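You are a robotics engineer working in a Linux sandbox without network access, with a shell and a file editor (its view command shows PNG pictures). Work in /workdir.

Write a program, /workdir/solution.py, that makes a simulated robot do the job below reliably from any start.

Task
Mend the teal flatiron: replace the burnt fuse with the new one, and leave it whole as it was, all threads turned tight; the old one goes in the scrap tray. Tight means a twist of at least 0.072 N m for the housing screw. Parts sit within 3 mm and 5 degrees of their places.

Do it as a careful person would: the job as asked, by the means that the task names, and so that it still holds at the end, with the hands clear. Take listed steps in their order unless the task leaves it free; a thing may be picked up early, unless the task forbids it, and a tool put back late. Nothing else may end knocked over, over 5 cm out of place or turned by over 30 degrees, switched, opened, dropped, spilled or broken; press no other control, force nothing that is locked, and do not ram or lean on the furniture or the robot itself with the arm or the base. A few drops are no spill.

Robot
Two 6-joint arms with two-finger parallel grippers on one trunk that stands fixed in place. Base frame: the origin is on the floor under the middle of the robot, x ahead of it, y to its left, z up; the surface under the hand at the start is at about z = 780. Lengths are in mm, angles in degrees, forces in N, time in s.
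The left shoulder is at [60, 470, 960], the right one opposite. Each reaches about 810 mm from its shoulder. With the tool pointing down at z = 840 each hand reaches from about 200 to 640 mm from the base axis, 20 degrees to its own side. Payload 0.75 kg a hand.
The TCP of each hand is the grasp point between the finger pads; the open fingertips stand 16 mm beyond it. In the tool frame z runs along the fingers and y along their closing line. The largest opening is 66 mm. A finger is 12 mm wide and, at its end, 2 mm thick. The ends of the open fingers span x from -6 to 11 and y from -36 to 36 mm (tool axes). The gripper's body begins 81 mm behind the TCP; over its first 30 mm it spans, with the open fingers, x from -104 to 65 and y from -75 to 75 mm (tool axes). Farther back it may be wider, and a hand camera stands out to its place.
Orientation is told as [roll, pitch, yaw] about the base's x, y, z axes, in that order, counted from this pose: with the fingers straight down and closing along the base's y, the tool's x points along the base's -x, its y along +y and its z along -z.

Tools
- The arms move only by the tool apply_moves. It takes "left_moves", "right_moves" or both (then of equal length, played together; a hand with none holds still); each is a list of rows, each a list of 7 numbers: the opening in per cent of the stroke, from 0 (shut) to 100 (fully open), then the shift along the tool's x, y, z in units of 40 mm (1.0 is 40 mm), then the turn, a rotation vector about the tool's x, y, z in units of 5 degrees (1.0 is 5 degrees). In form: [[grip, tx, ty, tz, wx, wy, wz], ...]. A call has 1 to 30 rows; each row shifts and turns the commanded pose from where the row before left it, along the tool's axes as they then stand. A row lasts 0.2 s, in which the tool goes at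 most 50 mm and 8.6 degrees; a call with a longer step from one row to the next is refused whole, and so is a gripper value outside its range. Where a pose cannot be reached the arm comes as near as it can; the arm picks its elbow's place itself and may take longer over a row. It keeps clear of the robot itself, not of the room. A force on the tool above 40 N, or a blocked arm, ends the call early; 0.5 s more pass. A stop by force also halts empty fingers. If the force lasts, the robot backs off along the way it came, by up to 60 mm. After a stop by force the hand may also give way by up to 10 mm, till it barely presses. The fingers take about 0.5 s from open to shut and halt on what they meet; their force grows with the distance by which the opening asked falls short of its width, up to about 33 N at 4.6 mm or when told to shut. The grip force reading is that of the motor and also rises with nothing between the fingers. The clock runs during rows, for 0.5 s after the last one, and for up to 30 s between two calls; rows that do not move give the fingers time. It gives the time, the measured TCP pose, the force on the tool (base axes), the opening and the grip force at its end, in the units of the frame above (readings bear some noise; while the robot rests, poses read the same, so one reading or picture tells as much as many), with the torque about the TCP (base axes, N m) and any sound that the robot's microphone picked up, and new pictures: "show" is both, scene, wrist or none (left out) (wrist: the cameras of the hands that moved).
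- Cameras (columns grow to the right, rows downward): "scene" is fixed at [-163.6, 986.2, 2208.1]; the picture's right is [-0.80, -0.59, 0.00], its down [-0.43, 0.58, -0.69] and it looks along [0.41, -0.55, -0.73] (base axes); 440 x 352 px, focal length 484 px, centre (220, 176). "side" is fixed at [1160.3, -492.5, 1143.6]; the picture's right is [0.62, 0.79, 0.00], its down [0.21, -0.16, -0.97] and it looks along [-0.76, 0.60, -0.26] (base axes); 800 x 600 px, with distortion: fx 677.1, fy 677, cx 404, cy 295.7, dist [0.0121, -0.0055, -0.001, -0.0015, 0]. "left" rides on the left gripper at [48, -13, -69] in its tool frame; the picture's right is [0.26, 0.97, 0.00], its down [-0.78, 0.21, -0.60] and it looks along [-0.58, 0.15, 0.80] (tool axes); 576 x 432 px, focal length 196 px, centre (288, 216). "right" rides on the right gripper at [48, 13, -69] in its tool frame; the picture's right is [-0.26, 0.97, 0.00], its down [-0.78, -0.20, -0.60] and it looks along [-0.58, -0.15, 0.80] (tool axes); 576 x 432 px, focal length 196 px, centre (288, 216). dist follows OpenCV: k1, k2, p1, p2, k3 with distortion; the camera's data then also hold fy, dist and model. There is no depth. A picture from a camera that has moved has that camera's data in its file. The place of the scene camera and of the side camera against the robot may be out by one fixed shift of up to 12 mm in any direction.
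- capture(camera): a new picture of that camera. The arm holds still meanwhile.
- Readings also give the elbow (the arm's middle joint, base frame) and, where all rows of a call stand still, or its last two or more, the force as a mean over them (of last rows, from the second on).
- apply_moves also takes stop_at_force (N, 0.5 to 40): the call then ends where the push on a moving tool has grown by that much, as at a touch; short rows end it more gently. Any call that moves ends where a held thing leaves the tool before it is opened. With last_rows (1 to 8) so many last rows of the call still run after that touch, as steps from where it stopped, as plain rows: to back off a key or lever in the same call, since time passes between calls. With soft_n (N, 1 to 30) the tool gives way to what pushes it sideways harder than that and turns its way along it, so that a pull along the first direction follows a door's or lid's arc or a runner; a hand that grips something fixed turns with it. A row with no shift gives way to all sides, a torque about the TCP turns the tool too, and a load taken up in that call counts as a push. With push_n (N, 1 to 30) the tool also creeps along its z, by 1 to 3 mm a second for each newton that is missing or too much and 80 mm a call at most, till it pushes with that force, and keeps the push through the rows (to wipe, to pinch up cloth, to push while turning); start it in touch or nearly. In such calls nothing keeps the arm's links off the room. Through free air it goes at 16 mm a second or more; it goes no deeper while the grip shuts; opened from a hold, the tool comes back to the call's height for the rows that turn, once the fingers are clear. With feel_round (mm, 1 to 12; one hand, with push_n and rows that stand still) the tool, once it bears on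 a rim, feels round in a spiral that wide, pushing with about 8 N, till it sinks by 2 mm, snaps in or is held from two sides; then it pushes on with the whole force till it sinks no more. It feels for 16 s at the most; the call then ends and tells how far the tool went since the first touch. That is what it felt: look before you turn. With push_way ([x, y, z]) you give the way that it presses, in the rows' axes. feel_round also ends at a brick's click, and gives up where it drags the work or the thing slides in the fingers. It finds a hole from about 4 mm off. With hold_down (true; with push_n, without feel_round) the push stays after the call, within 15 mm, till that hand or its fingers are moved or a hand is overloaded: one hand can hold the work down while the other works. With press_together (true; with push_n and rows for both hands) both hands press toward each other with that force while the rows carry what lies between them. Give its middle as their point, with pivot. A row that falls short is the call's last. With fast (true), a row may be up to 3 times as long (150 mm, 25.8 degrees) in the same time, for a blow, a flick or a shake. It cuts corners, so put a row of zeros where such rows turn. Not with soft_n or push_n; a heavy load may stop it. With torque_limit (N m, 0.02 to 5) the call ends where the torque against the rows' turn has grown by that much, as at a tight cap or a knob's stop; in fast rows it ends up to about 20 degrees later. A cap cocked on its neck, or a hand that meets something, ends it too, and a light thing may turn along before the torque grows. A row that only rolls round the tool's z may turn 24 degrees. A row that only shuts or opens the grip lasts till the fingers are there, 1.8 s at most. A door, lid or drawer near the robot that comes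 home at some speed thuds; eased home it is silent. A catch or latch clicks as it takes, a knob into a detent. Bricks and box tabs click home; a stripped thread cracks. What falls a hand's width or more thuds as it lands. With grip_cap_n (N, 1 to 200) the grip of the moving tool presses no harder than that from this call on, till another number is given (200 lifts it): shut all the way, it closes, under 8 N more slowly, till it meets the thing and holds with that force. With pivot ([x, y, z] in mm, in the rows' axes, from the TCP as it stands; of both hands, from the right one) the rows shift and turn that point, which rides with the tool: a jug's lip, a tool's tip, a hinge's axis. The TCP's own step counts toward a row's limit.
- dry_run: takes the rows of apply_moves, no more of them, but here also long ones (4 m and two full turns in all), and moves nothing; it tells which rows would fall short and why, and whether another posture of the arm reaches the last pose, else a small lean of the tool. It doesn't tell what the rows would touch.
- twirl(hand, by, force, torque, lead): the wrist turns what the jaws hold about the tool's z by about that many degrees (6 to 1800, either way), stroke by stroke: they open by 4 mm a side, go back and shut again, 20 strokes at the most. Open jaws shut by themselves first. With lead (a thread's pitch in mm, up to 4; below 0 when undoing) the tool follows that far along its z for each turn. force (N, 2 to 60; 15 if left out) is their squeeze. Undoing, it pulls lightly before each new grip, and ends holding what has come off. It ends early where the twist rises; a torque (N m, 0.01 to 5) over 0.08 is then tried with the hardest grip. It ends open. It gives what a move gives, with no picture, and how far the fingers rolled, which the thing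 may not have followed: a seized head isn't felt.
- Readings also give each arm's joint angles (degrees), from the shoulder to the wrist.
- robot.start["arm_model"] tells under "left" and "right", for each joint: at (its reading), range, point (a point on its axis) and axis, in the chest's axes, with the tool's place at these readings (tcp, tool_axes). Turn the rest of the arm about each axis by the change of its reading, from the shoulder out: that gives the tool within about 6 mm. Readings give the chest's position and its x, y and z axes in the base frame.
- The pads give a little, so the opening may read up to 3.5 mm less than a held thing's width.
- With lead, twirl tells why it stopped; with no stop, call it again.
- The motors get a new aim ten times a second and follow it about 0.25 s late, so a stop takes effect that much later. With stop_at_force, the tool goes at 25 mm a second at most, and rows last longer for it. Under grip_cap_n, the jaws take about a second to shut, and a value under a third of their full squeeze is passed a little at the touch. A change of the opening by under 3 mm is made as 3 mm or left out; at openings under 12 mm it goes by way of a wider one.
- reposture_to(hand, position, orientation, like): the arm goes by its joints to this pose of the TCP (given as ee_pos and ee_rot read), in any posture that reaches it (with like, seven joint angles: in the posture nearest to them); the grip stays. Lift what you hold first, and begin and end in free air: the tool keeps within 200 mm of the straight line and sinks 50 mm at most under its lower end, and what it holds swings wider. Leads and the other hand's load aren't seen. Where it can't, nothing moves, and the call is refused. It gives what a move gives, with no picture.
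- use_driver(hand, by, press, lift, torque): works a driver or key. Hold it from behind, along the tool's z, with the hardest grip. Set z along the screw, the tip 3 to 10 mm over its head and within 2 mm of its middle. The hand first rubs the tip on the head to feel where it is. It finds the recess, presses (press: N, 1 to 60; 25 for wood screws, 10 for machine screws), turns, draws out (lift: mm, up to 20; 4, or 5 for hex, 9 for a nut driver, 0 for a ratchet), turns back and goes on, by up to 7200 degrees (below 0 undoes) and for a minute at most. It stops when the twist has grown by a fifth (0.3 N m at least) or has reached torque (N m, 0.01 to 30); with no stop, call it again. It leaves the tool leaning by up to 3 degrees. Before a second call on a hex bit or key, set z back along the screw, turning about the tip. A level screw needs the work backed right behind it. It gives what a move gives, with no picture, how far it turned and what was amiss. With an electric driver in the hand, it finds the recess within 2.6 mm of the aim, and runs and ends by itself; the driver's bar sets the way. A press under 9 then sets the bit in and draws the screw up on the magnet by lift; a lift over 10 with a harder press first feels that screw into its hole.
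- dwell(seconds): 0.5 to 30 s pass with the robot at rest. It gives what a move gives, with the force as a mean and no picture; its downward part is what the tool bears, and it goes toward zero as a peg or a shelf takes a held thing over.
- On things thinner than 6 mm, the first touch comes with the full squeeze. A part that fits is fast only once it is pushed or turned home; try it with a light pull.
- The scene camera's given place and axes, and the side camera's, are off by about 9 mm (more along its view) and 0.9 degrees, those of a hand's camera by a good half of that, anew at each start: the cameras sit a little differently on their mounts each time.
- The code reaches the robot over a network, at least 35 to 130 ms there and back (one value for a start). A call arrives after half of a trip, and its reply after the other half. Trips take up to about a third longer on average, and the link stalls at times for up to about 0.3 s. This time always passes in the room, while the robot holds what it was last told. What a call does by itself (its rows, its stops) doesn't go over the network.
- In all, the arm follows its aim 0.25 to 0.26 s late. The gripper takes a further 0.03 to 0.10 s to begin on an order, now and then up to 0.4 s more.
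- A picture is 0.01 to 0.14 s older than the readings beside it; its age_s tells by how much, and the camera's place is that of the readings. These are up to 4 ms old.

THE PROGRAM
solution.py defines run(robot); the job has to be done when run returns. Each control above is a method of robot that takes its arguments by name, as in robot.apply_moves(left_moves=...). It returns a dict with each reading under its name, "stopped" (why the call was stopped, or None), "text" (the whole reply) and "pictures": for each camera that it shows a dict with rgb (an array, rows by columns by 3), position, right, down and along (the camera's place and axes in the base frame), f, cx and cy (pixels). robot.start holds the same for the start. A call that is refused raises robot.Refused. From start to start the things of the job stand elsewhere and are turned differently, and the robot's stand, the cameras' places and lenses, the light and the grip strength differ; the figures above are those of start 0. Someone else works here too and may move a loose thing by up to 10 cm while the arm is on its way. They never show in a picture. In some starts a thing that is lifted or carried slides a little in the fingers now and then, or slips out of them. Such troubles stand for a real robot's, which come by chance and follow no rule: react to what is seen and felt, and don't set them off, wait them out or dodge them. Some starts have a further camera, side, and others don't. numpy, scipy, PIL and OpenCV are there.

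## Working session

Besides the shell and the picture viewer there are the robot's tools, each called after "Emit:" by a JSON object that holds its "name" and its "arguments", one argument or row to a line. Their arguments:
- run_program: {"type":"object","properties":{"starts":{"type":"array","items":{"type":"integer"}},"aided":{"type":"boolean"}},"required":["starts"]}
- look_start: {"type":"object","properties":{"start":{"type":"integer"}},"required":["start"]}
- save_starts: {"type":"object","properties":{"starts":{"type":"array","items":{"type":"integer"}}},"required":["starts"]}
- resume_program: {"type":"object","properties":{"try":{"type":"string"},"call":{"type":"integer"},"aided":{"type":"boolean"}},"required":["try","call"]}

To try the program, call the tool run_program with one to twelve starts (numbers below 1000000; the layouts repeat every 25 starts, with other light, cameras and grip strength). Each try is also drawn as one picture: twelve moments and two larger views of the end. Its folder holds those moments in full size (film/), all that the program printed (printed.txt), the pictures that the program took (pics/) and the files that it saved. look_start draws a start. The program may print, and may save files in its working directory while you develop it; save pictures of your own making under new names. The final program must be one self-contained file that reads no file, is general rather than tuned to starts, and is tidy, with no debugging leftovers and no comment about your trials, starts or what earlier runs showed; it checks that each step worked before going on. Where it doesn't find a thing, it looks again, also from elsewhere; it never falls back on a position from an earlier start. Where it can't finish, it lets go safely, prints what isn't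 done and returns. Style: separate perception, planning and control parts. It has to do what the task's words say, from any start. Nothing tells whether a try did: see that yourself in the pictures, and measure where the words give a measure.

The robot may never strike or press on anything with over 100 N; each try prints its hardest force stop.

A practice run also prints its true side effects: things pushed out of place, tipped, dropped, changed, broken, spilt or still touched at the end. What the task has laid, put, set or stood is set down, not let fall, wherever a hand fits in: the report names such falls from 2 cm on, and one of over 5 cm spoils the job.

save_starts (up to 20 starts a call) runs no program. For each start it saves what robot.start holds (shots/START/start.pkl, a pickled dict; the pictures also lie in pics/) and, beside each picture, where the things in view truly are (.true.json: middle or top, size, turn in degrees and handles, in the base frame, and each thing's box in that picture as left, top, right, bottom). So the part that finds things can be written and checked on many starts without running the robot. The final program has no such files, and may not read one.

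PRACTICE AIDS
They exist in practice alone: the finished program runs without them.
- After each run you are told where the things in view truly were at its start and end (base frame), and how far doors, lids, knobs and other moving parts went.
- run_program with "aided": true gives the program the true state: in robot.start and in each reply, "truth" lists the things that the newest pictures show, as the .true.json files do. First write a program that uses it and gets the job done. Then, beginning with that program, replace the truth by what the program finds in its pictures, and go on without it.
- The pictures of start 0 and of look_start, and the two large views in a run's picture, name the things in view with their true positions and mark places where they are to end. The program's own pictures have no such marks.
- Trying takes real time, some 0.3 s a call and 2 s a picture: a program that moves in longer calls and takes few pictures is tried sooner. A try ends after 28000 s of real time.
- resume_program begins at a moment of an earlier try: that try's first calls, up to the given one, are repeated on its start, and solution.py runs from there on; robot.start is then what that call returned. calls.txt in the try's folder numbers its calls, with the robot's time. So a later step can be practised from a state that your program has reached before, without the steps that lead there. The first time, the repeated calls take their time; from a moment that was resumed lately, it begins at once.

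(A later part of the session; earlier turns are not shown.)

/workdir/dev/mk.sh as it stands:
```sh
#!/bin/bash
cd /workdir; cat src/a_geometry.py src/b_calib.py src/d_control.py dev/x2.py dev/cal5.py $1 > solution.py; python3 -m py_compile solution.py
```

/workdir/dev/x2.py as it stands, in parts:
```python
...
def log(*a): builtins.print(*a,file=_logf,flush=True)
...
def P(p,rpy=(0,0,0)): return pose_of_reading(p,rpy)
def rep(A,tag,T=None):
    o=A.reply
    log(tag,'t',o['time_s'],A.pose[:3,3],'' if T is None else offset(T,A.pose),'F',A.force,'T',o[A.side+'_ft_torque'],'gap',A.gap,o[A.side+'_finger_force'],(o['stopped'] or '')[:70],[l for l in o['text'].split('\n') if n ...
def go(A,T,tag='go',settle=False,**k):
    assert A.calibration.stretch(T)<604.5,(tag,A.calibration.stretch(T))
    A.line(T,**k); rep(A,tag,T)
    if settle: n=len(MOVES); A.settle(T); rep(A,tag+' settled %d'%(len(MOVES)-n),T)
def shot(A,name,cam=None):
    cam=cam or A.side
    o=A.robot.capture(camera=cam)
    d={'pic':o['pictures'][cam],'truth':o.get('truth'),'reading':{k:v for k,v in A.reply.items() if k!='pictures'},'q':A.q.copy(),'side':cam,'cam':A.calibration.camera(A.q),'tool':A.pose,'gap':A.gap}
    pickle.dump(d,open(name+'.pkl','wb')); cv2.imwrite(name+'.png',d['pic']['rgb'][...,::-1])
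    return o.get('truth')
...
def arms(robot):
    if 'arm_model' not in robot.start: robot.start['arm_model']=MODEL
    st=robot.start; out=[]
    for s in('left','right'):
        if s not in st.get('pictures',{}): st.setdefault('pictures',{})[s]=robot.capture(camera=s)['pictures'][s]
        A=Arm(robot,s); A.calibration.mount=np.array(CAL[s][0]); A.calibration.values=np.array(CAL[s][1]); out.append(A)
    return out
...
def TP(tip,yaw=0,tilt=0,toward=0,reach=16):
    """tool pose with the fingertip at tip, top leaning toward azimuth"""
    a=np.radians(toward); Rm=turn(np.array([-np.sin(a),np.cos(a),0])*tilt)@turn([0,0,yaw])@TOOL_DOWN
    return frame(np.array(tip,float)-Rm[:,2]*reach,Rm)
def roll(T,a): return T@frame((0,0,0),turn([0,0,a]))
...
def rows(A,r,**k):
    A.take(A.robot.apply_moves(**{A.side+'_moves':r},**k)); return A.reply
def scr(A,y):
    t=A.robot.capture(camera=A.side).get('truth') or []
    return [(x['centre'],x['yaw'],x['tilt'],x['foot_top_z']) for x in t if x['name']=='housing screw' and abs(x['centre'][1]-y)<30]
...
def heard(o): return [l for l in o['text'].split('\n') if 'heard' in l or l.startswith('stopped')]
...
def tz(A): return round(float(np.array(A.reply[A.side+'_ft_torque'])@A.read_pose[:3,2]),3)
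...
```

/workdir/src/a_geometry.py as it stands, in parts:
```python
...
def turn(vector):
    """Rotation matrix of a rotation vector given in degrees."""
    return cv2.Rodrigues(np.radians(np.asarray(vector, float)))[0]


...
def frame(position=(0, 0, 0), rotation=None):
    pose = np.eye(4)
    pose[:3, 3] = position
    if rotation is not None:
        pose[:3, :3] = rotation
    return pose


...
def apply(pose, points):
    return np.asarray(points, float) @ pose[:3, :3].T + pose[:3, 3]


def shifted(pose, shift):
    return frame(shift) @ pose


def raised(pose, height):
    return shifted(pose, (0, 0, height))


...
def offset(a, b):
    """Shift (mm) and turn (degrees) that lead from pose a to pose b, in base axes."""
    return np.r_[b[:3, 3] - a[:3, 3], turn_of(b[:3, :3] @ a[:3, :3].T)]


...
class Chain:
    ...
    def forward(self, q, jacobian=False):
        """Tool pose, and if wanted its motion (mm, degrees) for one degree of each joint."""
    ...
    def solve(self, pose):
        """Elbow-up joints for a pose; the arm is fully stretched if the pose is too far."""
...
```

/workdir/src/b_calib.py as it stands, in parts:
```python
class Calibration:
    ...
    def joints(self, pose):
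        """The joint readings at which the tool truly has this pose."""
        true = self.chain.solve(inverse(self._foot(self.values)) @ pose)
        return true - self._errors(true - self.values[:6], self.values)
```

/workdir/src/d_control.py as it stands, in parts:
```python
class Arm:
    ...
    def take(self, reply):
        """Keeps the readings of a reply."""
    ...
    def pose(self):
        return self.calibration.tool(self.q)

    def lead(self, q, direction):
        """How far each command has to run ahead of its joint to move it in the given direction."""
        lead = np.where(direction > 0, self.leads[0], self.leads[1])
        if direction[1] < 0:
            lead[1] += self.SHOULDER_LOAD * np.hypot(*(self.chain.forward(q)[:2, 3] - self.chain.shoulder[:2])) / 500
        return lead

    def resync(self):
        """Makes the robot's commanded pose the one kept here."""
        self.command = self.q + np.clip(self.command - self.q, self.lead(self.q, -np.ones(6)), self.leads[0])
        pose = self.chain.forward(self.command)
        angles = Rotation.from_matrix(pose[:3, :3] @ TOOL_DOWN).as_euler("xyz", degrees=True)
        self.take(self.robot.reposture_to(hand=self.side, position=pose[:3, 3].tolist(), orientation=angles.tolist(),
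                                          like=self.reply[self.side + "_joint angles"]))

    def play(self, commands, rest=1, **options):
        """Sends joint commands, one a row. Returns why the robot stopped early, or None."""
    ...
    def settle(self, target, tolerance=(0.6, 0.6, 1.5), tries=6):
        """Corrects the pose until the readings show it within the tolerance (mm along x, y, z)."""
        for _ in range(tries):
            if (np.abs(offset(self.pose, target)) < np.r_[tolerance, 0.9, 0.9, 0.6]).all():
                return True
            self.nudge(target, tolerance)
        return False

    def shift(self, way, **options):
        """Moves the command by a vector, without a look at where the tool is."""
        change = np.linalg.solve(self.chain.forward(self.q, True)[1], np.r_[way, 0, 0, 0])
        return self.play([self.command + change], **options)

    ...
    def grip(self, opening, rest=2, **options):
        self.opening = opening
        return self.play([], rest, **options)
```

```bash
cd /workdir && cat > dev/e31.py <<'EOF'
def series2(L,S,tests,z=854.8,lean=0):
    for op,a in tests:
        G=lambda z:TP(np.array(S)+[0,-2.5,z],-90,lean,90)
        L.resync(); go(L,roll(G(z+2),-a)); L.settle(roll(G(z),-a),(.4,.4,.6),tries=5)
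        L.grip(op,grip_cap_n=200,rest=4); f=L.reply['left_finger_force']; q0=L.q[5]; p0=L.pose[:3,3]
        o=rows(L,[[op/.66,0,0,0,0,0,a/5]]*2); t=shot(L,'h')
        s=[x for x in t if x['name']=='housing screw' and abs(x['centre'][1]-S[1])<30][0]; h=[x for x in t if 'teal' in x['name']][0]
        log('##',op,f,o['left_finger_force'],a,p0,L.pose[:3,3],L.force,tz(L),'roll',(L.q[5]-q0).round(2),L.gap,s['centre'],s['yaw'],h['yaw'],heard(o))
        L.command=L.q.copy(); L.grip(14); S=[(S[0]+s['centre'][0])/2,(S[1]+s['centre'][1])/2,0]
def run(robot):
    L,R=arms(robot); L.opening=14; R.opening=66; L.grip(14); L.resync()
    s=scr(L,217); log(s); S=np.array(s[0][0])*[1,1,0]
    go(L,TP(S+[0,-2.5,860],-90,0,90),step=8)
    series2(L,S,[(7.3,18)]*3+[(6.5,18)]*2+[(5.5,18)]*2+[(0,18)]*4)
EOF
dev/mk.sh dev/e31.py
```

```text
(no output)
```

Emit:
{"name": "resume_program", "arguments": {
  "try": "039_start5",
  "call": 205,
  "aided": true
}}

```text
start 5: the program ran to its end; ended at 349 s after 105 calls; force stops 0; side effects: none; picture: runs/040_start5/film.png
truly, at the start (base frame, mm): black skirt middle [355.0, 133.0, 818.0], turned 90.0 degrees; teal housing middle [354.0, 132.0, 874.0], turned 90.0 degrees; new fuse middle [461.0, -13.0, 800.0], turned -53.0 degrees; housing screw middle [355.0, 214.0, 850.0], turned 90.0 degrees; red steam needle middle [355.0, 187.0, 841.0], turned 90.0 degrees; white heel rest middle [355.0, 16.0, 856.0], turned 90.0 degrees; scrap top [415.0, -190.0, 797.0], turned -90.0 degrees; cross screwdriver middle [300.0, -150.0, 808.0], turned -90.0 degrees; scrap tray middle [415.0, -190.0, 804.0], turned -90.0 degrees; grey soleplate middle [355.0, 118.0, 822.0], turned 90.0 degrees; iron job board middle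 [415.0, 120.0, 791.0], turned -90.0 degrees
truly, at the end (base frame, mm): black skirt middle [355.0, 139.0, 818.0], turned 91.0 degrees; teal housing middle [354.0, 138.0, 874.0], turned 91.0 degrees; new fuse middle [461.0, -13.0, 800.0], turned -53.0 degrees; housing screw middle [356.0, 30.0, 850.0], turned 91.0 degrees; housing screw middle [353.0, 219.0, 850.0], turned 77.0 degrees; red steam needle middle [354.0, 192.0, 841.0], turned 91.0 degrees; white heel rest middle [498.0, 418.0, 837.0], turned 91.0 degrees; scrap top [415.0, -190.0, 797.0], turned -90.0 degrees; grey soleplate middle [355.0, 124.0, 822.0], turned 91.0 degrees; iron job board middle [415.0, 120.0, 791.0], turned -90.0 degrees; cross screwdriver middle [300.0, -150.0, 808.0], turned -90.0 degrees; scrap tray middle [415.0, -190.0, 804.0], turned -90.0 degrees; iron leaflet middle [695.0, 400.0, 913.0], turned -90.0 degrees
```

```bash
cd /workdir && sed -e 's/  */ /g' runs/040_start5/log.txt | grep '^##\|^\['| cut -c1-330; tail -1 runs/040_start5/calls.txt
```

```text
[([353.0, 220.0, 850.0], 138.0, 0, [843.0, 858.0])]
## 7.3 5.6 6.1 18 [354.3 218.9 870.4] [354.1 218.9 870.4] [-0.8 2.3 1.6] 0.001 roll 35.74 8.4 [353.0, 220.0, 850.0] 105.0 91.0 []
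## 7.3 5.3 6.0 18 [354.4 218.7 871.4] [354. 218.2 871.5] [ 0.6 0.2 -0.4] -0.01 roll 35.22 8.4 [353.0, 220.0, 850.0] 105.0 91.0 []
## 7.3 5.3 6.0 18 [354.5 217.6 870.7] [353.7 217.9 870.4] [0.2 1.5 0.2] -0.04 roll 35.13 8.4 [353.0, 220.0, 850.0] 104.0 91.0 []
## 6.5 23.2 22.1 18 [354.6 217.8 870.8] [353.8 216.9 870.6] [-0.5 0.1 1.2] -0.02 roll 35.51 7.6 [353.0, 220.0, 850.0] 92.0 91.0 []
## 6.5 22.2 21.9 18 [353.8 219.3 871.8] [354.1 218.7 872. ] [ 4.6 -2.8 1.1] 0.021 roll 35.21 7.6 [353.0, 220.0, 850.0] 92.0 91.0 []
## 5.5 25.5 12.7 18 [354.7 218.1 871. ] [354.4 217.7 871.1] [ 0.7 -0.4 0. ] 0.04 roll 35.38 7.8 [354.0, 220.0, 850.0] 89.0 91.0 []
## 5.5 24.6 24.7 18 [354.6 216.4 871.6] [353.6 215.4 871.7] [ 0.1 -1. 0. ] 0.009 roll 35.07 7.6 [354.0, 220.0, 850.0] 89.0 91.0 []
## 0 33.0 32.8 18 [354.4 218. 870.4] [353.8 217.3 870.5] [-2.6 1. 1.5] -0.05 roll 35.17 7.6 [353.0, 219.0, 850.0] 79.0 91.0 []
## 0 33.2 33.5 18 [354.1 217.8 870.6] [353.6 217.8 870.5] [0.4 0.7 1.7] -0.07 roll 35.52 7.8 [353.0, 219.0, 850.0] 78.0 91.0 []
## 0 32.8 32.8 18 [354.3 217.2 870.8] [353.2 215.8 871. ] [-2.6 1.5 0.6] -0.051 roll 34.78 7.8 [353.0, 219.0, 850.0] 77.0 91.0 []
## 0 33.4 32.7 18 [354.2 216.4 870.9] [353.4 216.5 870.8] [ 2.2 -2. -0.5] -0.05 roll 34.7 7.8 [353.0, 219.0, 850.0] 77.0 91.0 []
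310 348.9 s apply_moves
```

```bash
cd /workdir
cat > dev/e32.py <<'EOF'
def power(L,S,lean,x,p,mode,a,lim=None):
    base=TP([0,0,0],-90,lean,90); low=apply(base,[[7.6,0,16.6],[-2.3,0,16.6]])[:,2].min(); hx=apply(base,[x,0,16.6])
    base=shifted(base,[-hx[0],-hx[1],853.9-low])
    if mode=='v': G=lambda b:frame(S,turn([0,0,-b]))@base
    else: G=lambda b:shifted(roll(base,b),S)
    L.resync(); go(L,raised(G(-a),3)); L.settle(raised(G(-a),.4),(.4,.4,.5),tries=5); e=offset(G(-a),L.pose)[:3]
    L.shift([0,0,-p/2],rest=0); L.grip(0,grip_cap_n=200,rest=2); p0=L.pose[:3,3]; f0=L.force.copy()
    J=L.chain.forward(L.q,True)[1]; dn=np.linalg.solve(J,[0,0,-p/2,0,0,0]); q0=L.calibration.joints(G(-a)); c0=L.command.copy(); qs=L.q.copy()
    tot=L.calibration.joints(G(a))-q0; ld=L.lead(L.q,tot)-(c0-L.q); ld[[1,2,4]]=0; ld[np.abs(tot)<.3]=0
    cm=[c0+dn+ld+L.calibration.joints(G(b))-q0 for b in np.linspace(-a,a,5)[1:]]
    L.play(cm,**({'torque_limit':lim} if lim else {})); o=L.reply; t=shot(L,'h')
    s=[x for x in t if x['name']=='housing screw' and abs(x['centre'][1]-S[1])<30][0]; h=[x for x in t if 'teal' in x['name']][0]
    log('##',lean,x,p,mode,a,lim,'e',e,'F',f0[2],L.force[2],'z',p0[2].round(1),L.pose[2,3].round(1),tz(L),'roll',(L.q[5]-qs[5]).round(1),L.gap,s['centre'][:2],'yaw',s['yaw']-h['yaw'],[h[:40] for h in heard(o)])
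    L.grip(14); return np.array([(S[0]+s['centre'][0])/2,(S[1]+s['centre'][1])/2,0])
def run(robot):
    L,R=arms(robot); L.opening=14; R.opening=66; L.grip(14); L.resync()
    s=scr(L,217); log(s); S=np.array(s[0][0])*[1,1,0]
    for v in [(10,4,3,'v'),(10,4,3,'r'),(21,5.5,3,'v'),(21,4,3,'r'),(10,4,7,'v')]:
        for a,lim in ((-18,None),(12,None),(12,None),(12,None),(12,.05)):
            S=power(L,S,*v,a,lim)
EOF
dev/mk.sh dev/e32.py
```

```text
(no output)
```

Emit:
{"name": "resume_program", "arguments": {
  "try": "040_start5",
  "call": 310,
  "aided": true
}}

```text
start 5: the program ran to its end; ended at 618 s after 249 calls; force stops 0; side effects: none; picture: runs/041_start5/film.png
truly, at the start (base frame, mm): black skirt middle [355.0, 133.0, 818.0], turned 90.0 degrees; teal housing middle [354.0, 132.0, 874.0], turned 90.0 degrees; new fuse middle [461.0, -13.0, 800.0], turned -53.0 degrees; housing screw middle [355.0, 214.0, 850.0], turned 90.0 degrees; red steam needle middle [355.0, 187.0, 841.0], turned 90.0 degrees; white heel rest middle [355.0, 16.0, 856.0], turned 90.0 degrees; scrap top [415.0, -190.0, 797.0], turned -90.0 degrees; cross screwdriver middle [300.0, -150.0, 808.0], turned -90.0 degrees; scrap tray middle [415.0, -190.0, 804.0], turned -90.0 degrees; grey soleplate middle [355.0, 118.0, 822.0], turned 90.0 degrees; iron job board middle [415.0, 120.0, 791.0], turned -90.0 degrees
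truly, at the end (base frame, mm): black skirt middle [354.0, 138.0, 818.0], turned 91.0 degrees; teal housing middle [354.0, 137.0, 874.0], turned 91.0 degrees; new fuse middle [461.0, -13.0, 800.0], turned -53.0 degrees; housing screw middle [356.0, 29.0, 850.0], turned 91.0 degrees; housing screw middle [353.0, 218.0, 850.0], turned 78.0 degrees; red steam needle middle [353.0, 191.0, 841.0], turned 91.0 degrees; white heel rest middle [498.0, 417.0, 837.0], turned 91.0 degrees; scrap top [415.0, -190.0, 797.0], turned -90.0 degrees; grey soleplate middle [355.0, 123.0, 822.0], turned 91.0 degrees; iron job board middle [415.0, 120.0, 791.0], turned -90.0 degrees; cross screwdriver middle [300.0, -150.0, 808.0], turned -90.0 degrees; scrap tray middle [415.0, -190.0, 804.0], turned -90.0 degrees; iron leaflet middle [695.0, 400.0, 913.0], turned -90.0 degrees
```

```bash
cd /workdir && sed -e 's/  */ /g' runs/041_start5/log.txt | grep '^##\|^\['| cut -c1-330; tail -1 runs/041_start5/calls.txt
```

```text
[([353.0, 219.0, 850.0], 77.0, 0, [843.0, 858.0])]
## 10 4 3 v -18 None e [-0.3 0.2 0.2] F 4.92 13.1 z 871.2 870.7 0.062 roll -39.8 7.3 [353.0, 219.0] yaw -10.0 []
## 10 4 3 v 12 None e [-0. -0.4 0.2] F 1.35 2.4 z 870.9 871.0 -0.003 roll 26.5 7.8 [353.0, 219.0] yaw -12.0 []
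## 10 4 3 v 12 None e [-0.2 0.3 0.8] F 3.62 5.0 z 870.8 870.8 -0.1 roll 26.7 7.8 [353.0, 219.0] yaw -13.0 []
## 10 4 3 v 12 None e [-0.3 -0.1 0.5] F 5.37 8.4 z 870.8 870.7 -0.032 roll 26.8 7.8 [353.0, 219.0] yaw -14.0 []
## 10 4 3 v 12 0.05 e [-0.3 0.3 1.4] F 3.0 5.7 z 871.2 870.8 0.031 roll 7.2 7.3 [353.0, 219.0] yaw -14.0 ['stopped in row 3 (left hand): the torque']
## 10 4 3 r -18 None e [ 0.7 -0.6 1. ] F 7.4 1.9 z 872.7 871.4 0.091 roll -35.5 7.6 [355.0, 218.0] yaw -14.0 []
## 10 4 3 r 12 None e [-0.1 -0. 0.7] F 4.15 12.5 z 871.1 870.8 -0.075 roll 23.5 7.8 [353.0, 218.0] yaw -14.0 []
## 10 4 3 r 12 None e [-0.2 -0.7 1.4] F -0.34 2.8 z 873.7 873.7 -0.049 roll 23.9 7.0 [354.0, 218.0] yaw -15.0 []
## 10 4 3 r 12 None e [-0.2 0.8 1.2] F -0.26 -0.3 z 873.3 875.4 -0.002 roll 24.0 0.0 [355.0, 218.0] yaw -18.0 ['stopped in row 5 (left hand): the held t']
## 10 4 3 r 12 0.05 e [-0.1 -0.8 1.1] F -0.38 1.4 z 872.9 872.9 -0.059 roll 23.8 7.6 [354.0, 218.0] yaw -18.0 []
## 21 5.5 3 v -18 None e [0.1 0.3 0.7] F 5.84 13.1 z 871.6 871.7 0.053 roll -39.5 7.6 [354.0, 218.0] yaw -15.0 []
## 21 5.5 3 v 12 None e [-0.2 -0.3 0.4] F 0.38 3.1 z 872.1 871.6 -0.083 roll 26.3 7.8 [354.0, 218.0] yaw -15.0 []
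## 21 5.5 3 v 12 None e [-0.2 -0.3 -0. ] F 6.55 8.9 z 871.7 871.7 -0.047 roll 26.3 7.8 [353.0, 218.0] yaw -15.0 []
## 21 5.5 3 v 12 None e [0.2 0.3 0.1] F 0.19 -0.8 z 872.2 876.7 0.001 roll 23.2 0.0 [353.0, 218.0] yaw -15.0 ['stopped in row 4 (left hand): the held t']
## 21 5.5 3 v 12 0.05 e [-0.3 -0.1 -0. ] F 4.05 2.7 z 872.0 871.8 -0.049 roll 26.0 7.8 [353.0, 218.0] yaw -15.0 []
## 21 4 3 r -18 None e [-0.3 0.1 0.6] F 7.59 7.8 z 872.6 872.0 0.103 roll -36.1 7.3 [353.0, 218.0] yaw -15.0 []
## 21 4 3 r 12 None e [0.2 0.3 0.4] F 2.04 7.6 z 872.3 871.8 -0.031 roll 24.0 7.8 [353.0, 218.0] yaw -15.0 []
## 21 4 3 r 12 None e [0. 0.1 0.2] F 4.67 11.9 z 872.2 871.8 -0.05 roll 24.3 7.8 [353.0, 218.0] yaw -15.0 []
## 21 4 3 r 12 None e [-0.3 -0.1 0.2] F 1.68 5.3 z 872.4 872.0 0.042 roll 24.2 7.8 [353.0, 218.0] yaw -15.0 []
## 21 4 3 r 12 0.05 e [-0.3 0.4 0.2] F 3.36 10.2 z 872.2 871.8 -0.026 roll 24.1 7.8 [353.0, 218.0] yaw -15.0 []
## 10 4 7 v -18 None e [-1.2 0.8 -0.5] F 6.67 16.9 z 871.0 870.5 0.038 roll -39.9 7.3 [353.0, 218.0] yaw -10.0 []
## 10 4 7 v 12 None e [-0.1 -0.1 0.4] F 5.96 10.7 z 870.7 870.9 -0.105 roll 26.4 7.6 [353.0, 217.0] yaw -11.0 []
## 10 4 7 v 12 None e [ 0.1 -0. 0.1] F 9.53 13.1 z 870.9 870.8 -0.078 roll 27.0 7.6 [353.0, 217.0] yaw -12.0 []
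## 10 4 7 v 12 None e [0.1 0.2 0.8] F -0.18 -0.2 z 872.4 873.6 -0.02 roll 27.1 7.0 [353.0, 218.0] yaw -12.0 []
## 10 4 7 v 12 0.05 e [0.7 0.8 0.1] F 1.88 -0.1 z 871.6 872.9 -0.05 roll 27.0 7.6 [353.0, 218.0] yaw -13.0 []
559 617.7 s apply_moves
```

```bash
cd /workdir
cat > dev/e33.py <<'EOF'
def run(robot):
    L,R=arms(robot); L.opening=14; R.opening=66; L.resync()
    S=np.array([352.3,217,0])
    G=lambda z:TP(S+[0,-2.5,z],-90,0,90)
    go(L,G(940)); go(L,G(880)); go(L,G(868),step=4,settle=True); log(scr(L,217))
    for op in (0,6.5,0):
        L.resync(); go(L,G(862),step=3); L.settle(G(859.5),(.5,.5,.6)); L.grip(op,grip_cap_n=200,rest=3); rep(L,'grip'); z0=L.pose[2,3]
        for k in range(16):
            L.shift([0,0,-1.5],rest=2); log('##',op,L.reply['left_finger_force'],L.gap,L.pose[:3,3],L.force)
            if L.pose[2,3]<871.3 or L.force[2]>32: break
        log(scr(L,217)); L.resync(); L.grip(14)
EOF
dev/mk.sh dev/e33.py
```

```text
(no output)
```

Emit:
{"name": "resume_program", "arguments": {
  "try": "034_start5",
  "call": 943,
  "aided": true
}}

```text
start 5: the program ran to its end; ended at 1362 s after 82 calls; force stops 0; side effects: none; picture: runs/042_start5/film.png
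truly, at the start (base frame, mm): black skirt middle [355.0, 133.0, 818.0], turned 90.0 degrees; teal housing middle [354.0, 132.0, 874.0], turned 90.0 degrees; new fuse middle [461.0, -13.0, 800.0], turned -53.0 degrees; housing screw middle [355.0, 214.0, 850.0], turned 90.0 degrees; red steam needle middle [355.0, 187.0, 841.0], turned 90.0 degrees; white heel rest middle [355.0, 16.0, 856.0], turned 90.0 degrees; scrap top [415.0, -190.0, 797.0], turned -90.0 degrees; cross screwdriver middle [300.0, -150.0, 808.0], turned -90.0 degrees; scrap tray middle [415.0, -190.0, 804.0], turned -90.0 degrees; grey soleplate middle [355.0, 118.0, 822.0], turned 90.0 degrees; iron job board middle [415.0, 120.0, 791.0], turned -90.0 degrees
truly, at the end (base frame, mm): black skirt middle [355.0, 134.0, 818.0], turned 91.0 degrees; teal housing middle [355.0, 133.0, 874.0], turned 91.0 degrees; housing screw middle [356.0, 26.0, 855.0], turned -8.0 degrees; housing screw middle [354.0, 215.0, 855.0], turned -179.0 degrees; red steam needle middle [354.0, 188.0, 843.0], turned 82.0 degrees; white heel rest middle [555.0, 400.0, 818.0], turned -180.0 degrees; burnt fuse middle [278.0, 43.0, 801.0], turned 91.0 degrees; scrap top [415.0, -189.0, 797.0], turned -90.0 degrees; grey soleplate middle [355.0, 119.0, 822.0], turned 91.0 degrees; iron job board middle [415.0, 121.0, 791.0], turned -90.0 degrees; cross screwdriver middle [300.0, -149.0, 808.0], turned -90.0 degrees; scrap tray middle [415.0, -189.0, 804.0], turned -90.0 degrees; iron leaflet middle [695.0, 400.0, 913.0], turned -90.0 degrees
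```

```bash
cd /workdir && sed -e 's/  */ /g' runs/042_start5/log.txt | grep '^##\|^\[\|^grip'| cut -c1-130; tail -1 runs/042_start5/calls.txt
```

```text
[([352.0, 217.0, 855.0], -165.0, 0, [848.0, 863.0])]
grip t 1284.8 [352.5 214.6 875.6] F [ 1.2 -0.9 -0.3] T [0.03, 0.02, -0.02] gap 7.3 32.7 
## 0 32.8 7.3 [352.7 214.5 875.6] [ 1.9 -1.1 0.4]
## 0 32.9 7.3 [352.8 214.5 875.8] [0.1 1. 0.3]
## 0 32.5 7.3 [353.1 213.9 875.5] [0.9 1.3 0.7]
## 0 33.6 7.3 [353.2 213.8 875.4] [-0.1 1.7 3.4]
## 0 33.4 7.3 [353.3 213.8 875.4] [-0.5 2.4 5.1]
## 0 33.0 7.3 [353.4 213.7 875.4] [-0.4 2. 7.7]
## 0 32.5 7.3 [353.5 213.7 875.4] [-1.4 3.1 8.9]
## 0 33.2 7.3 [353.8 213.5 875. ] [-1.6 4.1 11.5]
## 0 33.0 7.3 [354.1 213.2 875. ] [-3.1 5. 12.9]
## 0 33.5 7.3 [354.2 213.1 874.9] [-2.8 5. 14.1]
## 0 32.8 7.3 [354.6 212.8 875. ] [-3.9 6.2 16.9]
## 0 32.6 7.3 [354.7 212.7 874.9] [-4.9 6.3 18.2]
## 0 33.2 7.3 [354.8 212.7 874.9] [-4.7 6.5 20. ]
## 0 32.7 7.3 [355. 212.7 874.8] [-5.5 7.1 21.3]
## 0 33.0 7.3 [355.1 212.6 874.8] [-6.7 8.5 24.2]
## 0 33.0 7.3 [355.2 212.6 875. ] [-7.4 9.3 26.1]
[([355.0, 215.0, 855.0], -161.0, 1, [847.0, 863.0])]
grip t 1313.4 [352.2 214.4 876. ] F [ 2. -1.3 -0.6] T [0.1, 0.09, 0.01] gap 8.1 22.6 
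## 6.5 22.4 8.1 [352.2 214.4 876. ] [ 1.3 -0.8 0.3]
## 6.5 22.7 8.1 [352.4 214.2 875.5] [ 1. -0.6 -0.2]
## 6.5 22.7 8.1 [352.6 214.2 875.2] [ 0.8 -0.1 0.3]
## 6.5 22.5 8.1 [353.1 214.1 875. ] [0.7 0.2 0.5]
## 6.5 22.2 8.1 [353.1 214.1 874.5] [ 0.3 0.6 -0.1]
## 6.5 22.5 8.1 [353.1 214.1 874.5] [-1.7 1.8 -0.5]
## 6.5 22.6 8.1 [353.1 214. 874.4] [-0.4 1.3 0.9]
## 6.5 22.4 8.1 [353.4 214. 874.3] [-0.7 1.9 4.3]
## 6.5 21.8 8.1 [353.8 213.8 874.2] [-1.6 3.8 7.2]
## 6.5 22.6 8.1 [354.2 213.8 874. ] [-2.6 4.4 9.8]
## 6.5 22.2 8.1 [354.8 213.3 873.3] [-3.2 4.5 10.3]
## 6.5 22.3 8.1 [355. 213.2 872.8] [-2.6 3.4 11. ]
## 6.5 22.5 8.1 [354.9 213. 872.6] [-3.6 3.9 10.6]
## 6.5 22.1 8.1 [355.2 212.7 872.3] [-3.4 4.5 10.8]
## 6.5 22.3 8.1 [355.3 212.3 871.3] [-3.9 3.7 11.8]
## 6.5 22.8 8.1 [355.5 212. 870.2] [-3.5 3.1 12.3]
[([355.0, 215.0, 855.0], -165.0, 1, [848.0, 863.0])]
grip t 1345.1 [352.9 214.9 875.3] F [-1.6 3.1 2.6] T [0.08, 0.04, 0.0] gap 7.8 33.0 
## 0 32.0 7.8 [353. 215. 875.3] [-2.1 3.5 5.1]
## 0 33.5 7.8 [353.1 214.9 875.3] [-2.3 3.5 7.2]
## 0 32.7 7.8 [353.3 215. 875.2] [-3.8 4.9 10.6]
## 0 33.7 7.6 [353.6 214.9 875.1] [-4.6 5.3 12.4]
## 0 33.0 7.6 [353.8 214.6 875. ] [-4.7 7.2 18.1]
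## 0 32.7 7.6 [354.1 214.4 874.7] [-5.4 7.8 19.7]
## 0 32.9 7.6 [354.3 214.3 874.6] [-5.2 8.3 22.3]
## 0 33.7 7.6 [354.5 214.2 874.6] [-6.5 8.6 23.6]
## 0 32.9 7.6 [354.7 214.2 874.5] [-7.5 9.7 26.5]
## 0 32.8 7.6 [354.9 214.1 874.5] [-8.2 10.2 28.6]
## 0 32.9 7.6 [355.1 214. 874.4] [-9. 10.7 33. ]
[([354.0, 215.0, 855.0], -179.0, 0, [847.0, 863.0])]
1025 1361.6 s apply_moves
```

```bash
cd /workdir
cat > dev/e34.py <<'EOF'
def ramp(L,op,steps,tag):
    L.resync(); c=L.command[5]; out=[]; q0=L.q[5]
    for s in steps:
        rows(L,[[op,0,0,0,0,0,s/5]]); c+=s; t=[tz(L)]; lag=[c-L.q[5]]
        for k in range(2): L.take(L.robot.dwell(seconds=.5)); t.append(tz(L)); lag.append(c-L.q[5])
        out.append('%.2f/%.2f:%.3f'%(lag[0],lag[-1],np.mean(t)))
    log('##',tag,'moved %.1f'%(L.q[5]-q0),' '.join(out)); L.command=L.q.copy()
def run(robot):
    L,R=arms(robot); L.opening=14; R.opening=66; L.grip(14); L.resync()
    S=np.array([353.3,218,0]); G=lambda z,a=0:roll(TP(S+[0,-2.,z],-90,0,90),a)
    go(L,G(875),step=5); ramp(L,21,[.3]*7+[-.3]*7+[2,2,2,-2,-2,-2],'free')
    L.resync(); go(L,G(857),step=5); L.settle(G(854.6),(.4,.4,.5)); L.grip(0,rest=3); rep(L,'grip')
    ramp(L,0,[.4]*6+[1,1,2,4],'screw+'); log(scr(L,217)); 
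    L.resync(); L.grip(14); go(L,G(857),step=5); L.settle(G(854.6),(.4,.4,.5)); L.grip(0,rest=3); rep(L,'grip')
    ramp(L,0,[-.4]*6+[-1,-1,-2,-4],'screw-'); log(scr(L,217))
    L.resync(); L.grip(14); go(L,G(960)); L.grip(60); Y=[0,0,-90]; go(L,P([354,118,976],Y)); go(L,P([354,118,915],Y),step=10,settle=True); L.grip(0,rest=3)
    ramp(L,0,[.4]*5+[-.4]*10+[.4]*5,'handle')
    for lim in (.02,.05,.1):
        res=[]
        for d in (.5,.8,1.1,1.4,1.8,2.3):
            L.command=L.q.copy(); L.resync(); t0=tz(L); q0=L.q[5]; o=rows(L,[[0,0,0,0,0,0,d/10]]*2+[[0]*7],torque_limit=lim); res.append('%.1f:%.2f:%.2f>%.2f%s'%(d,L.q[5]-q0,t0,tz(L),' STOP' if o['stopped'] else ''))
            if o['stopped']: break
        log('## lim',lim,res)
EOF
dev/mk.sh dev/e34.py
```

```text
(no output)
```

Emit:
{"name": "resume_program", "arguments": {
  "try": "041_start5",
  "call": 559,
  "aided": true
}}

```text
start 5: the program ran to its end; ended at 834 s after 218 calls; force stops 0; side effects: ti housing is still touched; picture: runs/043_start5/film.png
truly, at the start (base frame, mm): black skirt middle [355.0, 133.0, 818.0], turned 90.0 degrees; teal housing middle [354.0, 132.0, 874.0], turned 90.0 degrees; new fuse middle [461.0, -13.0, 800.0], turned -53.0 degrees; housing screw middle [355.0, 214.0, 850.0], turned 90.0 degrees; red steam needle middle [355.0, 187.0, 841.0], turned 90.0 degrees; white heel rest middle [355.0, 16.0, 856.0], turned 90.0 degrees; scrap top [415.0, -190.0, 797.0], turned -90.0 degrees; cross screwdriver middle [300.0, -150.0, 808.0], turned -90.0 degrees; scrap tray middle [415.0, -190.0, 804.0], turned -90.0 degrees; grey soleplate middle [355.0, 118.0, 822.0], turned 90.0 degrees; iron job board middle [415.0, 120.0, 791.0],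 turned -90.0 degrees
truly, at the end (base frame, mm): black skirt middle [354.0, 137.0, 818.0], turned 91.0 degrees; teal housing middle [353.0, 136.0, 874.0], turned 91.0 degrees; new fuse middle [461.0, -13.0, 800.0], turned -53.0 degrees; housing screw middle [354.0, 29.0, 850.0], turned 91.0 degrees; housing screw middle [353.0, 218.0, 850.0], turned 78.0 degrees; red steam needle middle [353.0, 191.0, 841.0], turned 91.0 degrees; white heel rest middle [498.0, 417.0, 837.0], turned 91.0 degrees; scrap top [415.0, -190.0, 797.0], turned -90.0 degrees; grey soleplate middle [354.0, 122.0, 822.0], turned 91.0 degrees; iron job board middle [415.0, 120.0, 791.0], turned -90.0 degrees; cross screwdriver middle [300.0, -150.0, 808.0], turned -90.0 degrees; scrap tray middle [415.0, -190.0, 804.0], turned -90.0 degrees; iron leaflet middle [695.0, 400.0, 913.0], turned -90.0 degrees
```

```bash
cd /workdir && sed -e 's/  */ /g' runs/043_start5/log.txt | grep '^##\|^\[\|^grip'| cut -c1-530; tail -1 runs/043_start5/calls.txt
```

```text
## free moved 0.1 0.21/0.21:-0.011 0.32/0.33:-0.010 0.38/0.28:-0.030 0.48/0.45:-0.017 0.61/0.59:-0.003 0.29/0.29:-0.033 0.59/0.61:-0.043 0.32/0.28:-0.023 -0.02/-0.03:-0.006 0.20/0.20:-0.010 -0.11/-0.11:-0.023 -0.17/0.01:-0.000 -0.29/-0.29:-0.000 -0.13/-0.13:-0.003 0.31/0.17:0.006 0.42/0.38:-0.023 0.33/0.23:-0.024 0.18/0.18:-0.017 -0.20/0.08:-0.020 -0.21/-0.21:-0.034
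grip t 689.1 [353.5 216.3 870.7] F [ 2.3 -0.9 -0.3] T [0.07, 0.08, 0.04] gap 7.3 33.1 
## screw+ moved 9.6 0.03/-0.12:-0.003 0.24/0.23:-0.005 0.37/0.24:-0.014 0.65/0.42:-0.031 0.44/0.03:-0.030 0.43/0.47:-0.011 0.33/-0.07:-0.046 0.57/0.38:-0.068 0.73/0.55:-0.064 0.86/0.66:-0.060
[([353.0, 217.0, 852.0], 78.0, 1, [844.0, 859.0])]
grip t 725.0 [353.6 215.8 870.6] F [-2.5 2.4 0.7] T [-0.04, 0.05, 0.0] gap 7.3 33.1 
## screw- moved -10.3 0.05/0.16:-0.013 -0.13/0.27:0.010 -0.14/-0.14:-0.006 -0.24/-0.12:0.013 -0.12/0.04:-0.009 -0.35/-0.35:0.024 -0.32/-0.01:-0.010 -0.15/0.05:-0.017 -0.35/-0.05:-0.001 -0.17/0.08:-0.006
[([353.0, 218.0, 850.0], 78.0, 0, [843.0, 858.0])]
## handle moved -0.4 0.46/0.45:-0.092 0.85/0.85:-0.185 1.25/1.19:-0.324 1.55/1.55:-0.294 1.96/1.87:-0.437 1.46/1.35:-0.305 0.94/0.96:-0.194 0.56/0.56:-0.180 0.16/0.19:-0.078 -0.21/-0.15:0.006 -0.56/-0.53:0.115 -0.85/-0.67:0.231 -1.02/-0.96:0.213 -1.31/-1.24:0.301 -1.64/-1.64:0.304 -1.20/-1.14:0.258 -0.74/-0.68:0.117 -0.24/-0.22:0.105 0.16/0.07:-0.015 0.47/0.50:-0.123
## lim 0.02 ['0.5:0.00:0.03>0.00 STOP']
## lim 0.05 ['0.5:-0.00:0.02>0.02 STOP']
## lim 0.1 ['0.5:0.00:-0.05>-0.10', '0.8:0.00:0.01>-0.02 STOP']
777 834.1 s apply_moves
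```

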